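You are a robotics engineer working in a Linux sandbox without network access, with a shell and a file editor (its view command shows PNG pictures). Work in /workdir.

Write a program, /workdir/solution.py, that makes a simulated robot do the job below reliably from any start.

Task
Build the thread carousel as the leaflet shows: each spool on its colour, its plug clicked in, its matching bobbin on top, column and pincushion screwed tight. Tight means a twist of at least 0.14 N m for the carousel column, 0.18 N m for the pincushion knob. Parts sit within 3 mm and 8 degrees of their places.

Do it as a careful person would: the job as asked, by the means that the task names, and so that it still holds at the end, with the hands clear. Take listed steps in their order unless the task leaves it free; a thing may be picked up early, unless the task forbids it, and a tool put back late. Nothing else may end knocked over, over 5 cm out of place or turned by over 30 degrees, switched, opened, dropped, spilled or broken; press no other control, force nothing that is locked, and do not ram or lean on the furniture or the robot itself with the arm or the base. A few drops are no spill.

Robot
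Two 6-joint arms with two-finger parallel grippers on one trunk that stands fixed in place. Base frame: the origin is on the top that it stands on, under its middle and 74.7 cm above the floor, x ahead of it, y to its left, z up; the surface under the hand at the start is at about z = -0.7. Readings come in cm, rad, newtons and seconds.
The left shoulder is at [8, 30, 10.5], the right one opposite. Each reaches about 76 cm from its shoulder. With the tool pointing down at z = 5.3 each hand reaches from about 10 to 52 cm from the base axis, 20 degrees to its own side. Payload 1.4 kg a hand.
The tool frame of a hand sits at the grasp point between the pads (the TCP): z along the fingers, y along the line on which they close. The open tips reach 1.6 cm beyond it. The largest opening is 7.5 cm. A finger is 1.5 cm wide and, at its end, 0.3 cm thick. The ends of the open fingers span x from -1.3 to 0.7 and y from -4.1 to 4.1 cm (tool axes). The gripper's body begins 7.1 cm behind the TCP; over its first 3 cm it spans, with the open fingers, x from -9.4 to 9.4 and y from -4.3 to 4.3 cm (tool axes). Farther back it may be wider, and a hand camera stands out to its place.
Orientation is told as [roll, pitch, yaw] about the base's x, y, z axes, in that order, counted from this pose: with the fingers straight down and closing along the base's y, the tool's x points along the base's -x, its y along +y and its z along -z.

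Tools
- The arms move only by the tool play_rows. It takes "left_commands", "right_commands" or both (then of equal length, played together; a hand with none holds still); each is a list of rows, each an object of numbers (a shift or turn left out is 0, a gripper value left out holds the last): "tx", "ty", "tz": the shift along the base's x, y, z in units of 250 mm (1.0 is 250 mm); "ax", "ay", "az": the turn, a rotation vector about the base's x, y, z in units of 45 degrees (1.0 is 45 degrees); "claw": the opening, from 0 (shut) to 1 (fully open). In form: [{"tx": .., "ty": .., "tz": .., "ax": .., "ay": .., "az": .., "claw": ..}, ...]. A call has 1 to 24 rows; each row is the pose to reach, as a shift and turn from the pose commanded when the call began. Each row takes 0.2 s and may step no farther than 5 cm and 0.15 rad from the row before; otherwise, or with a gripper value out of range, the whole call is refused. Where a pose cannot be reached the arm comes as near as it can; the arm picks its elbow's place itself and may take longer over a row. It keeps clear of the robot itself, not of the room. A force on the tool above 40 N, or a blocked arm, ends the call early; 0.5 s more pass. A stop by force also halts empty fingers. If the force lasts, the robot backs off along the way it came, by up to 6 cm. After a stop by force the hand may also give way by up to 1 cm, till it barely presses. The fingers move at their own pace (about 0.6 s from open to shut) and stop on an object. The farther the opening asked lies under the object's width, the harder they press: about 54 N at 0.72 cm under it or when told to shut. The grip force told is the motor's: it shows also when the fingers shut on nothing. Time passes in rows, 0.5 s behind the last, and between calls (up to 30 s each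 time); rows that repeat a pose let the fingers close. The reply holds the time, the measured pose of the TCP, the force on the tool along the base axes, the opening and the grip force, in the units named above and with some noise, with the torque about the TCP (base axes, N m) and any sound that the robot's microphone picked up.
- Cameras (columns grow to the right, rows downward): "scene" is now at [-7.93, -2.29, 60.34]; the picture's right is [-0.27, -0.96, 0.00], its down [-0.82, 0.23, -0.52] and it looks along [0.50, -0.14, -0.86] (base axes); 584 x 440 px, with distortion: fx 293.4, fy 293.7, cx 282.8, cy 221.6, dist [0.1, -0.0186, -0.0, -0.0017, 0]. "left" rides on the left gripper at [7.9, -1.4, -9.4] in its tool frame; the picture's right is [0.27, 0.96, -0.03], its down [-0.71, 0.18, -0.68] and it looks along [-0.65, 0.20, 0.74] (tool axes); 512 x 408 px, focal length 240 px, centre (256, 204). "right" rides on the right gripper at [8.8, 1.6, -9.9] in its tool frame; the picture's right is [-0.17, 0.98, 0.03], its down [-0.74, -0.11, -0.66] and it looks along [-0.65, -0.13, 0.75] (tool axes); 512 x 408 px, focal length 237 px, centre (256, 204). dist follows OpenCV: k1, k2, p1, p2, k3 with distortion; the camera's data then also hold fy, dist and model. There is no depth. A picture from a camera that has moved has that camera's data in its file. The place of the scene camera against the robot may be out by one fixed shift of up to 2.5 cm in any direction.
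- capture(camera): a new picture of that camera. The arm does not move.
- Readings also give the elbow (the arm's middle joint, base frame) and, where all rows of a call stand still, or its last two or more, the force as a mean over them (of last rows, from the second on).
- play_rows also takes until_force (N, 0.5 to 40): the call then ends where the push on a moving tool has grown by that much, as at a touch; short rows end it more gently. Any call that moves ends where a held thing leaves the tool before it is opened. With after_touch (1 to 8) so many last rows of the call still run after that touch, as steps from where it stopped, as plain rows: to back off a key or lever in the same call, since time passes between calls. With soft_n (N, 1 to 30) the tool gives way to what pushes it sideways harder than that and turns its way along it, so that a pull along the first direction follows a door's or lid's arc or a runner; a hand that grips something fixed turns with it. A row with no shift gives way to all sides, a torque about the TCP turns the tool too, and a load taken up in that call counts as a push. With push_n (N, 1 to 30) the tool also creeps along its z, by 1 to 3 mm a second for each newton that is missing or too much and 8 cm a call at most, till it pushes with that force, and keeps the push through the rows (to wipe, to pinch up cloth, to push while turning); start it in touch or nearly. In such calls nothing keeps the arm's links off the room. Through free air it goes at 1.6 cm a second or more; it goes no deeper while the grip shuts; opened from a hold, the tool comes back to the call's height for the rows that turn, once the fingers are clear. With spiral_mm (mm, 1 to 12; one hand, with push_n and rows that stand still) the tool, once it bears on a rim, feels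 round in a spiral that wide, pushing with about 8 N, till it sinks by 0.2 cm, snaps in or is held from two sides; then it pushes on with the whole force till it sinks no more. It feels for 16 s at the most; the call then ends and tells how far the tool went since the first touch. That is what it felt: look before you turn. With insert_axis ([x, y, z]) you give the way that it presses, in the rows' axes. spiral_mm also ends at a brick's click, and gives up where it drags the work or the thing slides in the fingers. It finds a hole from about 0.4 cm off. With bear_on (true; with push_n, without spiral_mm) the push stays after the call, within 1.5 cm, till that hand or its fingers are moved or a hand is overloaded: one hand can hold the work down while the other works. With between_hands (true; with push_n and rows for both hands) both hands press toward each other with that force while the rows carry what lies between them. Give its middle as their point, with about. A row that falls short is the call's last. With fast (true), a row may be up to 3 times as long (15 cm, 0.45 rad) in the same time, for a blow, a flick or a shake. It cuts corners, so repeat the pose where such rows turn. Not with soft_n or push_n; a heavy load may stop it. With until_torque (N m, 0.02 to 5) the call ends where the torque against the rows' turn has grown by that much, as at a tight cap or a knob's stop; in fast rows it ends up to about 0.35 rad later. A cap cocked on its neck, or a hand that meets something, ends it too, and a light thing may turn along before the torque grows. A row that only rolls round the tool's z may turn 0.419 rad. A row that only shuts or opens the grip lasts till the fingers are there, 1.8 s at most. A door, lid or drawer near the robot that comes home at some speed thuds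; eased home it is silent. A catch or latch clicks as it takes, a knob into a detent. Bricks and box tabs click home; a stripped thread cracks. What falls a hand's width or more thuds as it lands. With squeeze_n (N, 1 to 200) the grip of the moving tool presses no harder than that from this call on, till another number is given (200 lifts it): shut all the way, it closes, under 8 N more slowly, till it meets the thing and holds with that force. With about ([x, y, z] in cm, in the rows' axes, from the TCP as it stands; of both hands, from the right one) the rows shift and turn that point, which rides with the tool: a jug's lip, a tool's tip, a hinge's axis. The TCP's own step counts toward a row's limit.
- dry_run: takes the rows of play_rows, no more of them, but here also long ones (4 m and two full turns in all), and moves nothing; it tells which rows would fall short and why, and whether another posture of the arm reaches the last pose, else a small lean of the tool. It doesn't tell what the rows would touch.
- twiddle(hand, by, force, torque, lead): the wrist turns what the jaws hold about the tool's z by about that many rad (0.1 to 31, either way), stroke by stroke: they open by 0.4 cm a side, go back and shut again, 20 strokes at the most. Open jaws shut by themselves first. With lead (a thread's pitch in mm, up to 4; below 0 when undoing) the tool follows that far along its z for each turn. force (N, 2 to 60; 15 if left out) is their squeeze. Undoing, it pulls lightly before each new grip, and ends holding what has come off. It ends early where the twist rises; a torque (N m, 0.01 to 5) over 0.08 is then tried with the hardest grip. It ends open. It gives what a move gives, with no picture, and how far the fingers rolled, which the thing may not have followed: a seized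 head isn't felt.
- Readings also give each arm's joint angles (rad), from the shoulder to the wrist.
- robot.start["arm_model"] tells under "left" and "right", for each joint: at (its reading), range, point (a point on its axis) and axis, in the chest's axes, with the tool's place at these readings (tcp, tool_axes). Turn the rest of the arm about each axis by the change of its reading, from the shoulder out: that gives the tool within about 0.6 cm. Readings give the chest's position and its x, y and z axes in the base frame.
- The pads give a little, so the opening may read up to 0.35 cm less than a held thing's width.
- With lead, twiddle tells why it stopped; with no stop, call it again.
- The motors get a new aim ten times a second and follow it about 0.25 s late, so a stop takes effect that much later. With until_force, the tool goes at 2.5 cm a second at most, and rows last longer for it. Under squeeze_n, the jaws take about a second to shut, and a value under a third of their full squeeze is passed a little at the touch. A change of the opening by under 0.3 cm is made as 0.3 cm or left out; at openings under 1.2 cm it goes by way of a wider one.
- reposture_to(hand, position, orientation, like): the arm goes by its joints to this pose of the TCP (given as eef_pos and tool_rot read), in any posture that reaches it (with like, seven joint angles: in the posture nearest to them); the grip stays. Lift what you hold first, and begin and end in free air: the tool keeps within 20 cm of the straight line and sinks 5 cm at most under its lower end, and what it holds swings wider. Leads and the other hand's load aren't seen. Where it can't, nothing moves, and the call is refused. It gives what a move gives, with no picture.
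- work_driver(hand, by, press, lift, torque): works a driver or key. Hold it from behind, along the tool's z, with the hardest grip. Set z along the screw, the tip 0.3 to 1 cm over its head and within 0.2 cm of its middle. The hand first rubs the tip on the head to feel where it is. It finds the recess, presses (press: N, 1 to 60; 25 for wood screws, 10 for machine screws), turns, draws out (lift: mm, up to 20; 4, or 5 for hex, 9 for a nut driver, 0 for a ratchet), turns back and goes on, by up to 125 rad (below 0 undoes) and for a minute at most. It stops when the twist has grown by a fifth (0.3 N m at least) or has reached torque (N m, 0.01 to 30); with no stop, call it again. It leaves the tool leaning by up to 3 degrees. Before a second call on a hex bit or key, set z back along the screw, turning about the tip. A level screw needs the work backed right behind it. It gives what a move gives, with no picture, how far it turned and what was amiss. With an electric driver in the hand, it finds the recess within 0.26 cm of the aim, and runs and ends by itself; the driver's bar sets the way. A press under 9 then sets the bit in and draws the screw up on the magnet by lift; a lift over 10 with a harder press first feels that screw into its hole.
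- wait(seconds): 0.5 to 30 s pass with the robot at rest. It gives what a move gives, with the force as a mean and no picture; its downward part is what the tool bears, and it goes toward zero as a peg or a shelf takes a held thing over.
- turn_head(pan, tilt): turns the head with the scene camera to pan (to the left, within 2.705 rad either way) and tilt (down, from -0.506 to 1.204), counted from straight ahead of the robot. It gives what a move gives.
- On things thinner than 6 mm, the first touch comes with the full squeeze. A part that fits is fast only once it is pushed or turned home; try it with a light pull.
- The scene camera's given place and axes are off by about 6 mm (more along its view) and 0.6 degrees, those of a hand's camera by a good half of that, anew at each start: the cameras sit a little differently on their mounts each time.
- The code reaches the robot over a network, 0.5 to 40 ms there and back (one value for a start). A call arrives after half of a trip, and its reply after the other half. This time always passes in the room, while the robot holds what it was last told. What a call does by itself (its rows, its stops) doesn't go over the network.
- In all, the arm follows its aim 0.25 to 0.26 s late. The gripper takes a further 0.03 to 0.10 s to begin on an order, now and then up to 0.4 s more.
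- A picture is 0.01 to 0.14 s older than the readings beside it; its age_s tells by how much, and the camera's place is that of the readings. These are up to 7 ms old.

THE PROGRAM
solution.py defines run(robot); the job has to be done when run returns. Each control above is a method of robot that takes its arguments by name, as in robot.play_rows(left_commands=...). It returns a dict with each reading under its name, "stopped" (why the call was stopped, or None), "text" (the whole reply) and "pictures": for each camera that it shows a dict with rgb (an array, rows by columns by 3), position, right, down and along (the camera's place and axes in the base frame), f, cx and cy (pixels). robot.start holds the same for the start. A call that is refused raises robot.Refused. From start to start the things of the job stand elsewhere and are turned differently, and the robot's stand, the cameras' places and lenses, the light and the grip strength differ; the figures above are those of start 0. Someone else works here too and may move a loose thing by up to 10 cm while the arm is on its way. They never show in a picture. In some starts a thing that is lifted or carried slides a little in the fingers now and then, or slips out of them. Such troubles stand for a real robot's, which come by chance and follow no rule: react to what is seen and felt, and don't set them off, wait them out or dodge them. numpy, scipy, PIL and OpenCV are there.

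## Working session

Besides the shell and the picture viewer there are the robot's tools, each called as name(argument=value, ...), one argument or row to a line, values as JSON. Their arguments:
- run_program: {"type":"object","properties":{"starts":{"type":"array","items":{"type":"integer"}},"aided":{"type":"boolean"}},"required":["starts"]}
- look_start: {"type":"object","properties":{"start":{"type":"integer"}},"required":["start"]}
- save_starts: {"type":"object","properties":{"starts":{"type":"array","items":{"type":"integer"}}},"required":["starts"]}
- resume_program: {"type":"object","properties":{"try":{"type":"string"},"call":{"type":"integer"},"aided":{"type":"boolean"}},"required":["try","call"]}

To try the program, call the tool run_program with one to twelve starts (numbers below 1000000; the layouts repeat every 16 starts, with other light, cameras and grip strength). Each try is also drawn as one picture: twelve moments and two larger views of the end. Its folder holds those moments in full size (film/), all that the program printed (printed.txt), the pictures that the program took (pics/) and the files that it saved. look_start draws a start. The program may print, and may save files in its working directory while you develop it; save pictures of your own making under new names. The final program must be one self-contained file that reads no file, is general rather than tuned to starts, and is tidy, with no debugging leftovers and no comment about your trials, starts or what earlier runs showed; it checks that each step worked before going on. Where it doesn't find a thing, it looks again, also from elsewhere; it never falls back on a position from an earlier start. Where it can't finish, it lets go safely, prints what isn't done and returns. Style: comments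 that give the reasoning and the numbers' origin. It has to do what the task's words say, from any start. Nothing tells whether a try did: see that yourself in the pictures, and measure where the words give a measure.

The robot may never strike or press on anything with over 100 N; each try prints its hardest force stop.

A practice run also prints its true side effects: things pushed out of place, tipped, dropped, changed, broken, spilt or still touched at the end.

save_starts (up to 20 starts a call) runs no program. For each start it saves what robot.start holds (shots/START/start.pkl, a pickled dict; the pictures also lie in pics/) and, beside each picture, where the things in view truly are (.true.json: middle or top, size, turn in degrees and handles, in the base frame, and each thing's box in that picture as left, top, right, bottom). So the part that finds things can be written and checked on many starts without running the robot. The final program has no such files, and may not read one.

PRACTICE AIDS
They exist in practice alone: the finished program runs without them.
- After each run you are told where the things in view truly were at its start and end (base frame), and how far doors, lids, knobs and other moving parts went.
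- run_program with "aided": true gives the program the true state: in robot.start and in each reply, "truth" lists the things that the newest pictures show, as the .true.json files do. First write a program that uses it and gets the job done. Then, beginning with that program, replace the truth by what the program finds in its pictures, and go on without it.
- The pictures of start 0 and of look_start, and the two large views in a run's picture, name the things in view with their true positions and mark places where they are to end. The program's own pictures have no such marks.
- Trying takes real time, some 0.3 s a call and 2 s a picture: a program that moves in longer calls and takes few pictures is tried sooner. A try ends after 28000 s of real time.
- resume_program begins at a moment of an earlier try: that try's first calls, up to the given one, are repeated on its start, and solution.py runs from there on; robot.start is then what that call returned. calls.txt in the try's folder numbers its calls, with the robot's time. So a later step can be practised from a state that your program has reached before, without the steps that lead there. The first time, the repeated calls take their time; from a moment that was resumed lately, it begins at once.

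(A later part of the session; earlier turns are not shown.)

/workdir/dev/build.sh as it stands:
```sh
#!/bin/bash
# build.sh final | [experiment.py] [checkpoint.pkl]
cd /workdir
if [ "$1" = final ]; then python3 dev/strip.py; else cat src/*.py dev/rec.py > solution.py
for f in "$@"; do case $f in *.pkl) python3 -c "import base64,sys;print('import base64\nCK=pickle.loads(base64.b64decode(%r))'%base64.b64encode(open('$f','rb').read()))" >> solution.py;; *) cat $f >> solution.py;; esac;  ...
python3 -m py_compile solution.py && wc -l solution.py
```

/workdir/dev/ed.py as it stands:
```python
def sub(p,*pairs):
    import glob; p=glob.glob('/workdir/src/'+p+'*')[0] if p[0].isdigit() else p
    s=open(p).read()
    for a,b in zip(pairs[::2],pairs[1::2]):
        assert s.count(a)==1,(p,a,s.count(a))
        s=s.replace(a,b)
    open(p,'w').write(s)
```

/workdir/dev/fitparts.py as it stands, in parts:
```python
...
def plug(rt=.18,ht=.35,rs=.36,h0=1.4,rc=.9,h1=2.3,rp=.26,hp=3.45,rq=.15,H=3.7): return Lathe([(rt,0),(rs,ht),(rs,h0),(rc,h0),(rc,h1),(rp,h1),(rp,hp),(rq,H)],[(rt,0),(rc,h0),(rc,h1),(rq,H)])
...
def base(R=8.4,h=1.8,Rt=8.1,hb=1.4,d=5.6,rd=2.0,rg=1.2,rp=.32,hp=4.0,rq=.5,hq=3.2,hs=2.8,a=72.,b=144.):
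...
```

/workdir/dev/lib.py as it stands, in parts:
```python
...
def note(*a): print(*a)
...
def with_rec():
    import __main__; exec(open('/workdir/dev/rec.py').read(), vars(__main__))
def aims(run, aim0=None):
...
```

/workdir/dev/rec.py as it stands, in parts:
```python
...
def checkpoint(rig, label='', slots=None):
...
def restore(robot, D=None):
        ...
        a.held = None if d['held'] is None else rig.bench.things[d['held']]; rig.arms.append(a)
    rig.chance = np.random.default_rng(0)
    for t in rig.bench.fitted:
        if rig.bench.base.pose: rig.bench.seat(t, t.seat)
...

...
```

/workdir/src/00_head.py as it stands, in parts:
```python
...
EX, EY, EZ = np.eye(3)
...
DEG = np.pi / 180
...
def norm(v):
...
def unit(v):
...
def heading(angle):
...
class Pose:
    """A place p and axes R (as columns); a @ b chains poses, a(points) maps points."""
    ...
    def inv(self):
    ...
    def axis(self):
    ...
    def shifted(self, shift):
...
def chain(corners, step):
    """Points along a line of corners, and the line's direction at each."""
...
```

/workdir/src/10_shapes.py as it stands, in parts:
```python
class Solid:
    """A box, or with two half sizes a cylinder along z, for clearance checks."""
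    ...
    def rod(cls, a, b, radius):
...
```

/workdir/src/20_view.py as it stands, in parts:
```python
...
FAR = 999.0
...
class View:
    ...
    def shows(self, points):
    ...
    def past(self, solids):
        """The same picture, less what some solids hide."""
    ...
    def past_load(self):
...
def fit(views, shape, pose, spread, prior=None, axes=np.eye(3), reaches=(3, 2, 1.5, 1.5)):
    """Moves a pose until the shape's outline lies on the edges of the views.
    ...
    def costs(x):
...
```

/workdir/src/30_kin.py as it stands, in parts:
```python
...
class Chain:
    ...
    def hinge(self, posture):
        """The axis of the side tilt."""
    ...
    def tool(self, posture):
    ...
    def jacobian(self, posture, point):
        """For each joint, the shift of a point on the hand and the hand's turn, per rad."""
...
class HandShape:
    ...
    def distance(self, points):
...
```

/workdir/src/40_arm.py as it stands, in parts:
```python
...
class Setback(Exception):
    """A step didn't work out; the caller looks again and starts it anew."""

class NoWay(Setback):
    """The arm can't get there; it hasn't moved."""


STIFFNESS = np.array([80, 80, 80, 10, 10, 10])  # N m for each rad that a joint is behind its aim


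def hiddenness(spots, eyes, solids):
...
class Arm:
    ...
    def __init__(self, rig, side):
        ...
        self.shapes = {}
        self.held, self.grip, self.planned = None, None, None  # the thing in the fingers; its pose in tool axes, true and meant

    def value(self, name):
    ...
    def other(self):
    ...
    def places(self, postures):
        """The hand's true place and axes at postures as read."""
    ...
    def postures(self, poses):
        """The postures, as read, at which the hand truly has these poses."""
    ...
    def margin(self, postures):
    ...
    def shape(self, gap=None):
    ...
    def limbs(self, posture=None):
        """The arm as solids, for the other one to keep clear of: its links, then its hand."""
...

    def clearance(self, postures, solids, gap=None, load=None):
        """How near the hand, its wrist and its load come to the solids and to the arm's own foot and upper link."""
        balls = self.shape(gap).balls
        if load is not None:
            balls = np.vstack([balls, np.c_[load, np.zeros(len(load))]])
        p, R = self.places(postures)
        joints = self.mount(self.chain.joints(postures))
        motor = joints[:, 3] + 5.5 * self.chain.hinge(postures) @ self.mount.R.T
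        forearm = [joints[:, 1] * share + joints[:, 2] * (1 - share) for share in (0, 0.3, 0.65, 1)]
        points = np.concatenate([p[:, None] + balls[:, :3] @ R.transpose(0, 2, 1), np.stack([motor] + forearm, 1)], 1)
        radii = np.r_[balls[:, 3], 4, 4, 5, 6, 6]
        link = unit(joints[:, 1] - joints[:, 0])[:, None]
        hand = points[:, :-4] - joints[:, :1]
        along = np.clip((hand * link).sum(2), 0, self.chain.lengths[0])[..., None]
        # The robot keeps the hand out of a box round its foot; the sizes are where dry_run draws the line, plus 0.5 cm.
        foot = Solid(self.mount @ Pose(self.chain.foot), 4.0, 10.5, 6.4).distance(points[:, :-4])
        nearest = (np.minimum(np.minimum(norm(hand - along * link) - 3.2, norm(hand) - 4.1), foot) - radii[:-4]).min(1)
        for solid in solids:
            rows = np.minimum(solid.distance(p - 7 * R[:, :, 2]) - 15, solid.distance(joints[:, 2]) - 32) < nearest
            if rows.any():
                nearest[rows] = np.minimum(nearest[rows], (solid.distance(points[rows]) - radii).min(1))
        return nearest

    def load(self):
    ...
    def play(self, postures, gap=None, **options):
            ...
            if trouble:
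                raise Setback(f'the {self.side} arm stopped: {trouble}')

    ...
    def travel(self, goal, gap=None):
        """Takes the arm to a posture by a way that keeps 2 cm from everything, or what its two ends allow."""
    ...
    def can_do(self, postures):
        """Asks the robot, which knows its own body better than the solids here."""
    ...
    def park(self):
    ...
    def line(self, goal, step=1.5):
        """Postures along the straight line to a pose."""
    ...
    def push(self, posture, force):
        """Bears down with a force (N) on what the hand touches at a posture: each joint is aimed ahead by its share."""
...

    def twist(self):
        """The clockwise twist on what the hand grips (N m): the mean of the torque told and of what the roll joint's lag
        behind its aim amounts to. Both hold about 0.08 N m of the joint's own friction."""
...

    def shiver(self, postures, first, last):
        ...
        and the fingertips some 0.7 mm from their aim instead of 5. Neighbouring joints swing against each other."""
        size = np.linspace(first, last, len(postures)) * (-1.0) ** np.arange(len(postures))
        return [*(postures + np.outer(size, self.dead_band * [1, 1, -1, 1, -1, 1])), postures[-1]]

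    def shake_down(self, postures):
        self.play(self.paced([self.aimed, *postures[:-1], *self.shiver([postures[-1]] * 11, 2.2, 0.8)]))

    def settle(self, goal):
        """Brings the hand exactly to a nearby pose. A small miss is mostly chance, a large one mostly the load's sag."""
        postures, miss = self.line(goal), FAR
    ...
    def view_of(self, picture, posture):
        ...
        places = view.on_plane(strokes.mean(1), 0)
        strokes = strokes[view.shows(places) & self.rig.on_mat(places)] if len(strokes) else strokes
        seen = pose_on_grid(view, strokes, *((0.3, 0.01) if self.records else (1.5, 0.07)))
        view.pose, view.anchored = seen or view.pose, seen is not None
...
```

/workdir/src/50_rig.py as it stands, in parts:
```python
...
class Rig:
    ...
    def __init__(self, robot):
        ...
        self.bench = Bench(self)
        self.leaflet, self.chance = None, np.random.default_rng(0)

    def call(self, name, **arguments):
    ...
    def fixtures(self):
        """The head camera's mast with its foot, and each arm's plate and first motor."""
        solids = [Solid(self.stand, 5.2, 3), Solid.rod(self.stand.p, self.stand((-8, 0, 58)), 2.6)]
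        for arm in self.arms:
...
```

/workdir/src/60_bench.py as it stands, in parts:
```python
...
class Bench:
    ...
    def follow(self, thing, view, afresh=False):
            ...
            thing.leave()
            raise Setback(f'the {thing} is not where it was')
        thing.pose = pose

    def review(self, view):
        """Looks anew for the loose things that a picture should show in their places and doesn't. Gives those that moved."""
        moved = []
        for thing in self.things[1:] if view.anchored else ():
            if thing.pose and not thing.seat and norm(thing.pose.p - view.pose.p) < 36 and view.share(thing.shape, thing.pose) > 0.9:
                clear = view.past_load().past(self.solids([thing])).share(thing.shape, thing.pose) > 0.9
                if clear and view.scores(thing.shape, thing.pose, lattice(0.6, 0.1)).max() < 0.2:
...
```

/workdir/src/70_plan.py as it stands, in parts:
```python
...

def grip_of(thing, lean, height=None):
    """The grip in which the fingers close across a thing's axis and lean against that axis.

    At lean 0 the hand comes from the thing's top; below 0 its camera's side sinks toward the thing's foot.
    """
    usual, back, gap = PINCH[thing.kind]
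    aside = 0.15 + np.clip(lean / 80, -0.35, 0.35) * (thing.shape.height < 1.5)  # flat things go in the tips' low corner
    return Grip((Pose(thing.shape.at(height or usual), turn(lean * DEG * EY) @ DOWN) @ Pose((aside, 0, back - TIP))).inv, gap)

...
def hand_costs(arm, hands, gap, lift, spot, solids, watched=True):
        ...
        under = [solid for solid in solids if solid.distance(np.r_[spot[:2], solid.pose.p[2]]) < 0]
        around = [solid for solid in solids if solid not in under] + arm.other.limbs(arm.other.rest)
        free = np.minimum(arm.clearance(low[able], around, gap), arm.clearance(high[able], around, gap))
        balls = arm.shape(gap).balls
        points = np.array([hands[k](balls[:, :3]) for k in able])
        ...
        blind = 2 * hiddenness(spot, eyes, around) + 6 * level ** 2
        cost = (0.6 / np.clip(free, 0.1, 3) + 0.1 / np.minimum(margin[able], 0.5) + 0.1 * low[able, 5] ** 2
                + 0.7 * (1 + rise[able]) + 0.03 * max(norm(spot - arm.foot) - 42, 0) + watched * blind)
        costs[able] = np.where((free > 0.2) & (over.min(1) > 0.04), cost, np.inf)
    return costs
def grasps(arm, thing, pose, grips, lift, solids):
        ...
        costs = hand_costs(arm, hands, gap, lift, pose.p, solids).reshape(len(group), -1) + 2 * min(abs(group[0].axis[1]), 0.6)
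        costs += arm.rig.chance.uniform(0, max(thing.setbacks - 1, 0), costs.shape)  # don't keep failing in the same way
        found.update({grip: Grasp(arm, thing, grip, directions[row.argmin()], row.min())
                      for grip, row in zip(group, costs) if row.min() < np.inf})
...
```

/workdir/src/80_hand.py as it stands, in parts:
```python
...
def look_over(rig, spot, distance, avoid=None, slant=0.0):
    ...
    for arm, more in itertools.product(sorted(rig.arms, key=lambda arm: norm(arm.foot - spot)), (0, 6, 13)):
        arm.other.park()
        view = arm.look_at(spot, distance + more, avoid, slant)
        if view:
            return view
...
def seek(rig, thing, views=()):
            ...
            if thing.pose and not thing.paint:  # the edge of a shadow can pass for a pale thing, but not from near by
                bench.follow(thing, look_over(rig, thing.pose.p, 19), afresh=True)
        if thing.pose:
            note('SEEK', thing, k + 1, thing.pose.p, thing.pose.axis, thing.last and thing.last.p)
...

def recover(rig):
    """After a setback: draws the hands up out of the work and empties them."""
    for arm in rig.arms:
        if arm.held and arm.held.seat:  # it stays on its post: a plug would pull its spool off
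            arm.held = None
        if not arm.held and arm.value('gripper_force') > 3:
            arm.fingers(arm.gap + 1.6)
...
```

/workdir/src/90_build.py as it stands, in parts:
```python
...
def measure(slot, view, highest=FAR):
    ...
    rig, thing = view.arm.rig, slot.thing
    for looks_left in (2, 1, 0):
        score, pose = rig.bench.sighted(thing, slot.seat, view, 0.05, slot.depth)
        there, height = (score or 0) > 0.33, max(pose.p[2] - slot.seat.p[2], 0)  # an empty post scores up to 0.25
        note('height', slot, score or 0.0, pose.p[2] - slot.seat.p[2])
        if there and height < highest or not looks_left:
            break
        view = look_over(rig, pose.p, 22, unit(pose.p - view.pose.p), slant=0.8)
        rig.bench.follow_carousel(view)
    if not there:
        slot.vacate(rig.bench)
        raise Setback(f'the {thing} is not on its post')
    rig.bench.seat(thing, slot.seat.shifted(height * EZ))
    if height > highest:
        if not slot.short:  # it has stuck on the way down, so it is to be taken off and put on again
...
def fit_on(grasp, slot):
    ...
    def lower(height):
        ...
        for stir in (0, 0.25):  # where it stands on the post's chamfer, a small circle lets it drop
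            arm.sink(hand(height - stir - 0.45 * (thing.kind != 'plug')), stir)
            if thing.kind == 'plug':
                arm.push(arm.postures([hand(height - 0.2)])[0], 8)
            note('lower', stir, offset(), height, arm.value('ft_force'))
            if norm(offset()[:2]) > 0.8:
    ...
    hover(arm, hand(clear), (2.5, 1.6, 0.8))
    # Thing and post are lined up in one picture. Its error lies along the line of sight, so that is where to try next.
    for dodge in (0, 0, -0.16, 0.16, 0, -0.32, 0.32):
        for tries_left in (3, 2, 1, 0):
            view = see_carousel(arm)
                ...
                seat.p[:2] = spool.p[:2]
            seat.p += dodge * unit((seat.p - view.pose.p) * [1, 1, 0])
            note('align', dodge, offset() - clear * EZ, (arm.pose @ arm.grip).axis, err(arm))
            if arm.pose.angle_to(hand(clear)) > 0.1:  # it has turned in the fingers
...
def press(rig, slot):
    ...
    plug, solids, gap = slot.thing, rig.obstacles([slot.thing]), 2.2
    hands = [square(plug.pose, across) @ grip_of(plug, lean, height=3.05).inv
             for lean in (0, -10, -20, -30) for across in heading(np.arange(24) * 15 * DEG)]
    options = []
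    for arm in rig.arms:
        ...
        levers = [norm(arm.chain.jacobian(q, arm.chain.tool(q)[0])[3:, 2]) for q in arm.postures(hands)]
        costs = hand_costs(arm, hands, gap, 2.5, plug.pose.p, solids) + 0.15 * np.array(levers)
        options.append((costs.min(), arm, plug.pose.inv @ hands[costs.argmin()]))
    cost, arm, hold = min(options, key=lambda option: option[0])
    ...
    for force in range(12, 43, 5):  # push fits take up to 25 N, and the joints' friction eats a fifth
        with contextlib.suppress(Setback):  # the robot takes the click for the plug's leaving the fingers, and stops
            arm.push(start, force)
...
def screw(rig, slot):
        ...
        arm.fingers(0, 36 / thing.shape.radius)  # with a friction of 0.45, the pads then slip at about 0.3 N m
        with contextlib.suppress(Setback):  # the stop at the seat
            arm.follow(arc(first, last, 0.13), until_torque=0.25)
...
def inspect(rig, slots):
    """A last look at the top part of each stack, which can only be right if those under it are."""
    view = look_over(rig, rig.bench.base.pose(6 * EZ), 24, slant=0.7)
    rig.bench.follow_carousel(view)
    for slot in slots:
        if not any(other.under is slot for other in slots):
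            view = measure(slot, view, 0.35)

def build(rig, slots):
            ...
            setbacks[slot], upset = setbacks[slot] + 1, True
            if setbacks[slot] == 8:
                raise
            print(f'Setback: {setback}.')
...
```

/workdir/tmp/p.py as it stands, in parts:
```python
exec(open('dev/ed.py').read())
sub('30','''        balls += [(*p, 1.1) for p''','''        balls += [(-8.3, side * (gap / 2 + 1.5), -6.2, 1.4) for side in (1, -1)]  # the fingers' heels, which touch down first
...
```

```bash
cd /workdir && cp -r src /tmp/src_bak_$(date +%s) && cat > tmp/p1.py <<'EOF'
exec(open('dev/ed.py').read())
sub('40',
'''class NoWay(Setback):
    """The arm can't get there; it hasn't moved."""
''','''class NoWay(Setback):
    """The arm can't get there; it hasn't moved."""


class CutShort(Setback):
    """The robot ended a move early."""
''',
'''    def clearance(self, postures, solids, gap=None, load=None):
        """How near the hand, its wrist and its load come to the solids and to the arm's own foot and upper link."""
        balls = self.shape(gap).balls
        if load is not None:
            balls = np.vstack([balls, np.c_[load, np.zeros(len(load))]])
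        p, R = self.places(postures)
        joints = self.mount(self.chain.joints(postures))
        motor = joints[:, 3] + 5.5 * self.chain.hinge(postures) @ self.mount.R.T
        forearm = [joints[:, 1] * share + joints[:, 2] * (1 - share) for share in (0, 0.3, 0.65, 1)]
        points = np.concatenate([p[:, None] + balls[:, :3] @ R.transpose(0, 2, 1), np.stack([motor] + forearm, 1)], 1)
        radii = np.r_[balls[:, 3], 4, 4, 5, 6, 6]
        link = unit(joints[:, 1] - joints[:, 0])[:, None]
        hand = points[:, :-4] - joints[:, :1]
        along = np.clip((hand * link).sum(2), 0, self.chain.lengths[0])[..., None]
        # The robot keeps the hand out of a box round its foot; the sizes are where dry_run draws the line, plus 0.5 cm.
        foot = Solid(self.mount @ Pose(self.chain.foot), 4.0, 10.5, 6.4).distance(points[:, :-4])
        nearest = (np.minimum(np.minimum(norm(hand - along * link) - 3.2, norm(hand) - 4.1), foot) - radii[:-4]).min(1)
        for solid in solids:
            rows = np.minimum(solid.distance(p - 7 * R[:, :, 2]) - 15, solid.distance(joints[:, 2]) - 32) < nearest
            if rows.any():
                nearest[rows] = np.minimum(nearest[rows], (solid.distance(points[rows]) - radii).min(1))
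        return nearest
''','''    def clearance(self, postures, solids=(), gap=None, load=None):
        """How near the hand, its load and the forearm come to the solids and to the robot itself."""
        balls = self.shape(gap).balls
        if load is not None:
            balls = np.vstack([balls, np.c_[load, np.zeros(len(load))]])
        shoulder, elbow, wrist, hub = self.chain.joints(postures).swapaxes(0, 1)
        forearm = np.stack([hub + 5.5 * self.chain.hinge(postures), *np.linspace(wrist, elbow, 4)], 1)
        radii = np.r_[balls[:, 3], 4, 4, 5, 6, 6]

        def spread(p, R, forearm):
            return np.concatenate([p[:, None] + balls[:, :3] @ R.transpose(0, 2, 1), forearm], 1)

        # The robot guards its own body by the readings. These sizes are where dry_run draws the line.
        hand, link = spread(*self.chain.tool(postures), forearm[:, :1]), unit(elbow - shoulder)[:, None]
        body = [Solid(Pose(self.chain.foot), 4.1, 10.6, 6.5), Solid(Pose(), 6.2, 4), Solid.rod(0 * MAST, MAST, 3.7)]
        spokes = hand - shoulder[:, None]
        along = np.clip((spokes * link).sum(2), 0, self.chain.lengths[0])[..., None]
        gaps = [norm(spokes - along * link) - 3.2, norm(spokes) - 4.1] + [solid.distance(hand) for solid in body]
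        nearest = (np.min(gaps, 0) - radii[:-4]).min(1)
        p, R = self.places(postures)
        points = spread(p, R, self.mount(forearm))
        for solid in solids:
            rows = np.minimum(solid.distance(p - 7 * R[:, :, 2]) - 15, solid.distance(points[:, -4]) - 32) < nearest
            if rows.any():
                nearest[rows] = np.minimum(nearest[rows], (solid.distance(points[rows]) - radii).min(1))
        return nearest
''',
'''STIFFNESS = np.array([80, 80, 80, 10, 10, 10])  # N m for each rad that a joint is behind its aim
''','''STIFFNESS = np.array([80, 80, 80, 10, 10, 10])  # N m for each rad that a joint is behind its aim
MAST = np.array([-8.0, 0, 58])  # the top of the head camera's mast, which rises from the base frame's origin
''',
'''        size = np.linspace(first, last, len(postures)) * (-1.0) ** np.arange(len(postures))
        return [*(postures + np.outer(size, self.dead_band * [1, 1, -1, 1, -1, 1])), postures[-1]]
''','''        size = np.linspace(first, last, len(postures)) * (-1.0) ** np.arange(len(postures))
        for share in (1, 0.5, 0):  # less where the robot would take the swing for running into itself
            aims = postures + share * np.outer(size, self.dead_band * [1, 1, -1, 1, -1, 1])
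            if self.clearance(aims).min() > 1 or self.can_do(aims[-24:]):
                break
        if share < 1: note('SHIVER', share)
        return [*aims, postures[-1]]
''',
'''    def twist(self):
''','''    def drift(self, point):
        """The level direction in which a point of the hand gives way when it is pressed down on something."""
        shifts = self.chain.jacobian(self.posture, self.mount.inv(point))[:, :3]
        return unit(self.mount.R @ (shifts[:, 2] / STIFFNESS @ shifts) * [1, 1, 0])

    def twist(self):
''',
'''        strokes = strokes[view.shows(places) & self.rig.on_mat(places)] if len(strokes) else strokes
''','''        if len(strokes):
            strokes = strokes[view.past_load().past(self.rig.bench.solids()).shows(places) & self.rig.on_mat(places)]
''',
'''        self.held, self.grip, self.planned = None, None, None  # the thing in the fingers; its pose in tool axes, true and meant
''','''        self.held, self.grip, self.planned = None, None, None  # the thing in the fingers; its pose in tool axes, true and meant
''')
sub('50','''self.stand((-8, 0, 58))''','''self.stand(MAST)''',
'''        self.leaflet, self.chance = None, np.random.default_rng(0)
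''','''        self.leaflet = None
        self.attempt, self.failures = (None, None), []  # arm and posture of the latest approach, and of those that went wrong
''')
sub('70',
'''def grip_of(thing, lean, height=None):''','''def grip_of(thing, lean, height=None, low=False):''',
'''    At lean 0 the hand comes from the thing's top; below 0 its camera's side sinks toward the thing's foot.
''','''    At lean 0 the hand comes from the thing's top; below 0 its camera's side sinks toward the thing's foot.
    With low, as for all flat things, the axis runs through the fingertips' lower corner.
''',
'''    aside = 0.15 + np.clip(lean / 80, -0.35, 0.35) * (thing.shape.height < 1.5)  # flat things go in the tips' low corner
''','''    aside = 0.15 + np.clip(lean / 60, -0.38, 0.38) * (low or thing.shape.height < 1.5)
''',
'''        around = [solid for solid in solids if solid not in under] + arm.other.limbs(arm.other.rest)
''','''        around = [solid for solid in solids if solid not in under]
        around += [Solid(limb.pose, *limb.half + 1.5) for limb in arm.other.limbs(arm.other.rest)]  # the robot's own margin
''',
'''        cost = (0.6 / np.clip(free, 0.1, 3) + 0.1 / np.minimum(margin[able], 0.5) + 0.1 * low[able, 5] ** 2
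                + 0.7 * (1 + rise[able]) + 0.03 * max(norm(spot - arm.foot) - 42, 0) + watched * blind)
''','''        failed = sum(np.exp(-(norm(high[able] - posture) / 0.4) ** 2) for who, posture in arm.rig.failures if who is arm)
        cost = (0.6 / np.clip(free, 0.1, 3) + 0.1 / np.minimum(margin[able], 0.5) + 0.1 * low[able, 5] ** 2
                + 0.7 * (1 + rise[able]) + 0.03 * max(norm(spot - arm.foot) - 42, 0) + watched * (blind + 0.4 * failed ** 2))
''',
'''        costs += arm.rig.chance.uniform(0, max(thing.setbacks - 1, 0), costs.shape)  # don't keep failing in the same way
''','')
sub('80',
'''    arm.other.park()
    arm.travel(postures[able][np.minimum(arm.clearance(postures[able], arm.rig.obstacles(), gap), 0.8).argmax()], gap)
''','''    posture = postures[able][np.minimum(arm.clearance(postures[able], arm.rig.obstacles(), gap), 0.8).argmax()]
    arm.rig.attempt = (arm, posture)
    arm.other.park()
    arm.travel(posture, gap)
''',
'''                bench.follow(thing, look_over(rig, thing.pose.p, 19), afresh=True)
''','''                guess, thing.pose = thing.pose, None
                close, thing.pose = look_over(rig, guess.p, 19), guess
                bench.follow(thing, close, afresh=True)
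''')
sub('60',
'''            raise Setback(f'the {thing} is not where it was')
        thing.pose = pose
''','''            raise Setback(f'the {thing} is not where it was')
        if not view.anchored:  # the hand's height is in doubt too, and the thing's size in the picture has to tell it
            seen = fit([view], thing.shape, pose, [0.5, 0.5, 0.3, 0, 0, 0])
            miss = (pose.p - seen.p) * EZ
            note('unanchored', seen.p - pose.p)
            view.arm.is_at(view.arm.pose.shifted(miss))
            pose = seen.shifted(miss)
        thing.pose = pose
''')
sub('90',
'''    for looks_left in (2, 1, 0):
        score, pose = rig.bench.sighted(thing, slot.seat, view, 0.05, slot.depth)
        there, height = (score or 0) > 0.33, max(pose.p[2] - slot.seat.p[2], 0)  # an empty post scores up to 0.25
        note('height', slot, score or 0.0, pose.p[2] - slot.seat.p[2])
        if there and height < highest or not looks_left:
            break
        view = look_over(rig, pose.p, 22, unit(pose.p - view.pose.p), slant=0.8)
        rig.bench.follow_carousel(view)
    if not there:
        slot.vacate(rig.bench)
        raise Setback(f'the {thing} is not on its post')
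    rig.bench.seat(thing, slot.seat.shifted(height * EZ))
''','''    heights = []  # one for each picture in which the place shows; FAR if the thing doesn't
    for looks_left in (4, 3, 2, 1, 0):
        score, pose = rig.bench.sighted(thing, slot.seat, view, 0.05, slot.depth)
        if score is not None:
            heights.append(max(pose.p[2] - slot.seat.p[2], 0) if score > 0.33 else FAR)  # an empty post scores up to 0.25
        note('height', slot, score or 0.0, pose.p[2] - slot.seat.p[2])
        if min(heights, default=FAR) < highest or len(heights) == 3 or not looks_left:
            break
        view = look_over(rig, pose.p, 22, unit(pose.p - view.pose.p), slant=0.3 + 0.125 * looks_left)
        rig.bench.follow_carousel(view)
    if not heights:
        raise Setback(f'no picture shows the place of the {slot}')
    height = min(heights)
    if height == FAR:
        slot.vacate(rig.bench)
        raise Setback(f'the {thing} is not on its post')
    rig.bench.seat(thing, slot.seat.shifted(height * EZ))
''',
'''            arm.sink(hand(height - stir - 0.45 * (thing.kind != 'plug')), stir)
            if thing.kind == 'plug':
                arm.push(arm.postures([hand(height - 0.2)])[0], 8)
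''','''            with contextlib.suppress(CutShort):  # what counts is how deep it got
                arm.sink(hand(height - stir - 0.45 * (thing.kind != 'plug')), stir)
                if thing.kind == 'plug':
                    arm.push(arm.postures([hand(height - 0.2)])[0], 8)
''',
'''    # Thing and post are lined up in one picture. Its error lies along the line of sight, so that is where to try next.
    for dodge in (0, 0, -0.16, 0.16, 0, -0.32, 0.32):
''','''    # Thing and post are lined up in one picture. What is left is the soft arm's drift as they touch, and the picture's
    # error along its line of sight, so each try is aimed off by so much in these two directions.
    for dodge in ((-0.1, 0), (-0.25, 0), (-0.1, -0.16), (-0.1, 0.16), (-0.4, 0), (0.1, 0), (-0.2, -0.3), (-0.2, 0.3)):
''',
'''            seat.p += dodge * unit((seat.p - view.pose.p) * [1, 1, 0])
            note('align', dodge, offset()''','''            seat.p += np.dot(dodge, [arm.drift(seat(foot) + clear * EZ), unit((seat.p - view.pose.p) * [1, 1, 0])])
            note('align', dodge[0] + .1 + dodge[1], offset()''',
'''    hands = [square(plug.pose, across) @ grip_of(plug, lean, height=3.05).inv
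             for lean in (0, -10, -20, -30) for across in heading(np.arange(24) * 15 * DEG)]
''','''    hands = [square(plug.pose, across) @ grip_of(plug, lean, height=3.05, low=True).inv
             for lean in (0, -10, -20, -30) for across in heading(np.arange(24) * 15 * DEG)]
    leans = np.array([norm(hand.axis[:2]) for hand in hands])
''',
'''+ 0.15 * np.array(levers)
''','''+ 0.15 * np.array(levers) + 0.8 * leans
''',
'''        with contextlib.suppress(Setback):  # the robot takes the click''','''        with contextlib.suppress(CutShort):  # the robot takes the click''',
'''        with contextlib.suppress(Setback):  # the stop at the seat''','''        with contextlib.suppress(CutShort):  # the stop at the seat''',
'''    """A last look at the top part of each stack, which can only be right if those under it are."""
    view = look_over(rig, rig.bench.base.pose(6 * EZ), 24, slant=0.7)
    rig.bench.follow_carousel(view)
    for slot in slots:
        if not any(other.under is slot for other in slots):
''','''    """Looks at the top finished part of each stack, which can only be right if those under it are."""
    view = look_over(rig, rig.bench.base.pose(6 * EZ), 24, slant=0.7)
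    rig.bench.follow_carousel(view)
    for slot in slots:
        if slot.done and not any(other.done and other.under is slot for other in slots):
''',
'''                recover(rig)
            checkpoint(rig, slot, slots)
            fill(rig, slot)
            upset = False
''','''                recover(rig)
                inspect(rig, slots)
            checkpoint(rig, slot, slots)
            fill(rig, slot)
            upset, rig.failures = False, []
''',
'''            if setbacks[slot] == 8:
''','''            rig.failures, rig.attempt = rig.failures + [rig.attempt], (None, None)
            if setbacks[slot] == 12:
''')
sub('dev/rec.py','''    rig.chance = np.random.default_rng(0)
''','''    rig.attempt, rig.failures = (None, None), []
''')
sub('dev/s',"('gap','press','stroke','turned')","('gap','press','stroke','turned','pale','painted','join')")
EOF
python3 tmp/p1.py && dev/build.sh && python3 dev/bias.py '03[135]' && cat dev/lib.py | head -60
```

```text
2321 solution.py
('bobbin', False) 15 align [0.02 0.02] lower [0.33 0.05 1.32] [0.08 0.07] err [0.05 0.02 0.01] [0.06 0.06 0.05] reach 41 lean -21
('bobbin', True) 105 align [-0.01 -0.01] lower [0.02 0.01 0.45] [0.08 0.06] err [0.01 0.01 0.02] [0.05 0.05 0.05] reach 39 lean -18
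('column', False) 2 align [-0.01  0.04] lower [0.06 0.04 0.89] [0.06 0.07] err [0.02 0.01 0.04] [0.05 0.02 0.04] reach 50 lean 60
('column', True) 31 align [ 0. -0.] lower [0.01 0.02 0.49] [0.03 0.07] err [-0.01  0.01  0.02] [0.04 0.04 0.06] reach 38 lean 57
('dish', False) 3 align [0.04 0.07] lower [0.25 0.06 1.48] [0.05 0.03] err [ 0.12  0.02 -0.03] [0.05 0.04 0.05] reach 39 lean -23
('dish', True) 27 align [-0.03  0.01] lower [-0.03 -0.02  0.53] [0.05 0.07] err [ 0.05 -0.01  0.01] [0.09 0.06 0.05] reach 39 lean -21
('knob', False) 14 align [-0.01 -0.  ] lower [0.17 0.03 1.09] [0.06 0.07] err [nan nan nan] [nan nan nan] reach 38 lean -21
('knob', True) 16 align [-0.01 -0.03] lower [-0.02 -0.02  0.7 ] [0.05 0.05] err [nan nan nan] [nan nan nan] reach 37 lean -20
('plug', False) 2 align [-0.02  0.01] lower [-0.01  0.12  1.26] [0.12 0.1 ] err [ 0.04 -0.02 -0.15] [0.08 0.07 0.14] reach 32 lean 2
('plug', True) 126 align [-0.  0.] lower [-0.12  0.    0.41] [0.13 0.15] err [ 0.03 -0.   -0.09] [0.06 0.08 0.26] reach 39 lean 52
('spool', False) 3 align [-0.   -0.08] lower [0.35 0.03 2.36] [0.03 0.12] err [0.01 0.01 0.04] [0.04 0.02 0.04] reach 44 lean -17
('spool', True) 131 align [-0.01 -0.01] lower [-0.01  0.01  1.53] [0.05 0.07] err [ 0.   -0.    0.01] [0.06 0.06 0.05] reach 39 lean -10
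('thimble', True) 30 align [-0.01  0.  ] lower [0.01 0.01 0.7 ] [0.05 0.06] err [ 0.01 -0.01  0.09] [0.06 0.06 0.05] reach 37 lean -14
import glob,pickle,json,time,sys,os
for _f in sorted(glob.glob('/workdir/src/*.py')): exec(compile(open(_f).read(),_f,'exec'))
np.set_printoptions(precision=2,suppress=True,linewidth=200)
def rpy(a): return Rotation.from_euler('xyz', a).as_matrix() @ DOWN
def crop(v,P,half,items=(),size=240,label='',g=.75):
    u,w=v.project(np.array(P,float)); h=half/v.grain(np.array(P,float)); k=-size/2/h; M=np.array([[k,0,size/2-k*u],[0,k,size/2-k*w]])
    im=cv2.warpAffine(v.rgb[...,::-1],M,(size,size),flags=cv2.INTER_CUBIC); im=(255*(im/255.)**g).astype(np.uint8)
    for it in items:
        for q in v.trace(it[0],it[1])[1]:
            x,y=np.round(M@np.r_[q,1]).astype(int)
            if 0<=x<size and 0<=y<size: im[y,x]=it[2] if len(it)>2 else (0,0,255)
    cv2.putText(im,str(label),(3,12),0,.42,(0,255,255),1); return im
def sheet(ims,c=8,o='/workdir/tmp/m.png'):
    ims=list(ims); c=min(c,len(ims))
    while len(ims)%c: ims.append(ims[0]*0)
    cv2.imwrite(o,np.vstack([np.hstack(ims[i:i+c]) for i in range(0,len(ims),c)]))
def last(k=-1): return sorted(glob.glob('/workdir/runs/*'),key=lambda s:int(os.path.basename(s).split('_')[0]))[k]
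def load(run):
    f=open((run if os.path.isdir(str(run)) else glob.glob(f'/workdir/runs/{int(run):03d}_*')[0])+'/log.pkl','rb'); start=pickle.load(f); calls=[]
    while True:
        try: calls.append(pickle.load(f))
        except Exception: return start,calls
class Fake:
    """kinematic stand-in: moves as told, returns the start pictures"""
    class Refused(Exception): pass
    def __init__(s,n):
        s.start=pickle.load(open(f'/workdir/shots/{n}/start.pkl','rb')); s.state={k:v for k,v in s.start.items() if k!='pictures'}; s.state['stopped']=None
    def capture(s,camera): return {'pictures':{camera:s.start['pictures'][camera]}}
    def turn_head(s,**k): return s.state
    def dry_run(s,**k): return {}
    def play_rows(s,**k):
        for side in ('left','right'):
            if side+'_commands' in k:
                r=k[side+'_commands'][-1]; s.state['clock']+=.5+.2*len(k[side+'_commands'])
                s.state[side+'_eef_pos']=np.array(s.state[side+'_eef_pos'])+25*np.array([r['tx'],r['ty'],r['tz']])
                R=turn(np.array([r['ax'],r['ay'],r['az']])*45*DEG)@rpy(s.state[side+'_tool_rot'])
                s.state[side+'_tool_rot']=Rotation.from_matrix(R@DOWN).as_euler('xyz')
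        return s.state
class End(BaseException): pass
class Replay:
    class Refused(Exception): pass
    def __init__(s,run,upto=None): s.start,s.calls=load(run); s.n=0; s.upto=upto or len(s.calls); s.truth=s.start.get('truth')
    def __getattr__(s,name):
        def call(**kw):
            if s.n>=s.upto: raise End('end')
            n,k,r=s.calls[s.n]
            if n!=name: raise End(f'diverged at {s.n}: {n} vs {name}')
            s.n+=1
            if isinstance(r,str): raise s.Refused(r)
            if r.get('truth'): s.truth=r['truth']
            return r
        return call
def shots(run):
    """(index, camera, picture, state, truth) of each capture"""
    start,calls=load(run); st=dict(start); out=[]
    for i,(n,k,r) in enumerate(calls):
        if isinstance(r,str) or n=='dry_run': continue
        if n=='capture': out.append((i+1,k['camera'],r['pictures'][k['camera']],dict(st),r.get('truth')))
        else: st.update(r)
    return start,out/workdir/dev/bias.py:19: RuntimeWarning: Mean of empty slice
  A=np.array(G[k]); m,s=np.nanmean(A,0),np.nanstd(A,0); print(k,len(A),'align',m[:2],'lower',m[3:6],s[3:5],'err',m[6:9],s[6:9],'reach %.0f lean %.0f'%tuple(m[9:]))
numpy/lib/_nanfunctions_impl.py:2015: RuntimeWarning: Degrees of freedom <= 0 for slice.
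  var = nanvar(a, axis=axis, dtype=dtype, out=out, ddof=ddof,
```

```bash
cd /workdir && cat > tmp/p1.py <<'EOF'
exec(open('dev/ed.py').read())
sub('40',"raise Setback(f'the {self.side} arm stopped","raise CutShort(f'the {self.side} arm stopped")
sub('90',"((-0.1, 0), (-0.25, 0), (-0.1, -0.16)","((-0.08, 0), (-0.25, 0), (-0.1, -0.16)", "dodge[0] + .1 + dodge[1]","dodge[0] + .08 + dodge[1]")
EOF
python3 tmp/p1.py && dev/build.sh && (python3 dev/dry.py 0 1 2 3 4 5 6 7 > tmp/d1.txt 2>&1 & python3 dev/dry.py 8 9 10 11 12 13 14 15 > tmp/d2.txt 2>&1; wait; cut -c1-520 tmp/d1.txt tmp/d2.txt)
```

```text
2321 solution.py
L0 rygb 854s cpu41 co3.1r100> co1.6r60 Sr-10/210 sp1.1r-30 sp2.0r-30 sp2.6l30 sp1.1r-10 pl3.1r90> pl1.9r60 pl3.3r90> pl2.0r60 pl3.9r100> pl2.6l60 pl3.6r-110> pl2.3l60 bo1.2r-20 bo1.5r-20 bo1.6l-30 bo1.0r-10 th1.6r-30 di0.9r-20 kn1.0r-20 Sr-10/170
L1 rygb 826s cpu37 co2.0r60 Sl-10/210 sp1.2r-10 sp1.4l-20 sp1.1l-10 sp1.2l-10 pl3.2r-110> pl2.0l60 pl5.6r-110> pl4.3l60(1.0,3.3) pl4.3r90> pl2.8r60 pl2.8r60 bo1.1l-20 bo1.0l-20 bo1.0l-10 bo1.0l-10 th1.9r20 di1.2r-10 kn0.9r-20 Sl-10/170
L2 rygb 897s cpu44 co3.3l-80> co1.9l60 Sl-10/205 sp1.2l0 sp2.2r-10> sp1.1l-10 sp1.3l-10 sp1.4l-30 pl3.6r-120> pl2.2l60 pl4.4r80> pl3.2l60(1.0,2.2) pl7.4l90> pl6.1l-65(0.8,5.3) pl3.7r90> pl2.5l60 bo1.1l-20 bo2.0l20 bo1.4l-10 bo1.1l-20 th1.3l-30 di1.2l-20 kn1.1l-20 Sl-20/140
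L3 rygb 829s cpu49 co2.2r60 Sl-10/170 sp1.4l-10 sp1.6l-10 sp1.6l20 sp1.1l-20 pl5.0r117>(2.2,0.6) pl2.5r60 pl9.3r-97s26>(3.5,1.4) pl5.4r-60(1.7,3.7) P1.3 pl4.1r-75> pl2.2l60 pl2.5l60 bo1.2l-20 bo1.5l-20 bo1.2l-20 bo1.1l-20 th1.3l-20 di1.2r-20 kn1.5r-20 Sl-20/120
L4 rygb 811s cpu28 co2.5r60 Sr-10/210 sp1.1r-20 sp2.3l-20 sp2.4r20 sp1.1l-20 pl3.0r60 pl2.2r60 pl3.4r-100> pl2.2l60 pl3.2r-110> pl2.0l60 bo1.3l-20 bo1.4r-20 bo1.3r-10 bo1.4l-20 th1.4r20 di1.1r-20 kn1.2l-20 Sr-20/145
L5 rygb 885s cpu46 co3.2r110> co1.8r60 Sr-10/210 sp1.1r-20 sp2.1r20 sp1.6l10 sp1.1l-20 pl4.5r-65> pl2.1r60 pl3.4r100> pl2.1r60 pl3.3r-100> pl2.1l60 P1.5 pl3.2r-100> pl2.0l60 bo1.0r-20 bo1.9l-30 bo1.7l20 bo1.1l-20 th1.2r-30 di1.4r-30 kn1.2l-30 Sr-20/135
L6 rygb 877s cpu40 co3.5l-100> co2.1l60 Sl-10/205 sp1.2l0 sp1.6l-10 sp1.4l0 sp2.0l-30 pl3.8l90> pl2.4l60 pl4.4r-100> pl3.0r60 pl4.1r90> pl2.7l60 pl2.3l60 bo1.1l-20 bo1.0l-20 bo1.5l-10 bo1.1l-20 th1.5l-30 di2.0r-10> di0.9l-20 kn0.9l-20 Sl-10/150
L7 rygb 855s cpu34 co2.1r60 Sr-20/145 sp1.9l-10 sp2.1l-20 sp1.7l20 sp2.1r20 pl2.4r60 pl3.9r110> pl2.4r60 P1.6 pl3.3r-100> pl2.2l60 P1.6 pl3.3r-100> pl2.1l60 bo1.3l-20 bo1.6l-20 bo1.3l-20 bo1.0l-20 th1.3l-30 di1.1r-20 kn1.2l-30 Sr-20/110
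L8 rygb 849s cpu32 co4.5r-110>(2.0,0.5) co2.2l60 Sr-10/175 sp1.5r-30 sp2.8l-10> sp1.8r-10 sp2.5l-40 sp1.5l-20 pl6.3r97> pl4.4r-60(1.7,2.7) pl4.0r-90> pl2.6r60 P1.4 pl3.1r60(0.9,2.2) P1.4 pl2.5r60 bo2.6r-40 bo1.7r-20 bo1.8l-30 bo1.1r-20 th1.2r-30 di1.0r-20 kn2.5r-20 Sr-20/125
L9 rygb 903s cpu42 co3.3r90> co2.1r60 Sl-20/150 sp1.6l10 sp1.2r-20 sp3.2l-10> sp2.1r30 sp2.6l30 pl3.1l90> pl2.0l60 pl3.9r-110> pl2.7l60 pl4.0r-100> pl2.7r60 P1.8 pl3.9l80> pl2.2l60 P1.6 bo1.2l-30 bo1.2l-20 bo1.3l-20 bo1.4l-20 th1.3l-30 di1.5r-30 kn1.1l-20 Sl-30/130
L11 rygb 848s cpu47 co3.7r80> co1.7r60 Sr0/220 sp1.1r-20 sp1.5r-20 sp1.2r-10 sp3.6r-40> sp1.0r-10 pl4.6r-110> pl2.2r60 pl3.8r-100> pl2.2r60 pl3.7r-110> pl2.4l60 pl2.8r60 bo1.6l-20 bo2.0l-30 bo1.2l-20 bo1.0r-10 th1.3r10 di1.0r-20 kn1.1r-20 Sr-10/185
L12 rygb 876s cpu39 co2.8r90> co1.7r60 Sr-10/195 sp1.4l-10 sp2.1l-10 sp1.6l20 sp2.5r30 pl3.7r-100> pl2.3r60 pl3.2r90> pl2.0r60 pl3.6r-120> pl2.4l60 pl2.3r60 bo1.2r-20 bo1.3l-20 bo1.2l-20 bo1.0l-20 th1.4r20 di1.0r-20 kn1.1l-20 Sr-20/125
L13 rygb 894s cpu51 co3.2r90> co1.7r60 Sr-10/210 sp1.4r-10 sp2.3l20 sp1.2l-20 sp1.8l-20 pl3.7r90> pl2.4r60 pl4.3r80> pl2.9l60 P1.4 pl3.5r-100> pl2.2r60 pl5.3r111s43>(2.4,1.8) pl1.9r60 bo2.4l0> bo1.3r-20 bo1.2r-20 bo1.1l-20 bo1.5l-20 th1.3r-30 di0.9r-20 kn1.5r-20 Sr-20/140
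L14 rygb 825s cpu33 co2.3r60 Sl-10/160 sp1.2r-20 sp2.0l-10 sp2.4l30 sp1.5l-20 pl3.7r110> pl2.3r60 pl4.1r-100> pl2.6r60 pl3.0l60 P1.9 pl3.9r110> pl2.5l60 bo1.1l-20 bo1.5l-20 bo2.2r-20 bo1.3l-20 th1.3l-20 di1.4r-20 kn1.1l-20 Sl-20/120
L15 rygb 859s cpu38 co2.8r-100> co1.7l60 Sl0/225 sp1.7l-10 sp1.2l0 sp1.0l-10 sp1.2l-10 pl3.3r-90> pl1.9l60 pl4.6r-110> pl3.3l60(0.9,2.4) pl3.6r60(1.4,2.2) pl4.5l90> pl3.1r60(0.7,2.4) bo1.0l-20 bo1.1l-20 bo1.2l-20 bo1.9l-30 th1.5l10 di2.5r-40 kn1.0l-20 Sl-10/170
```

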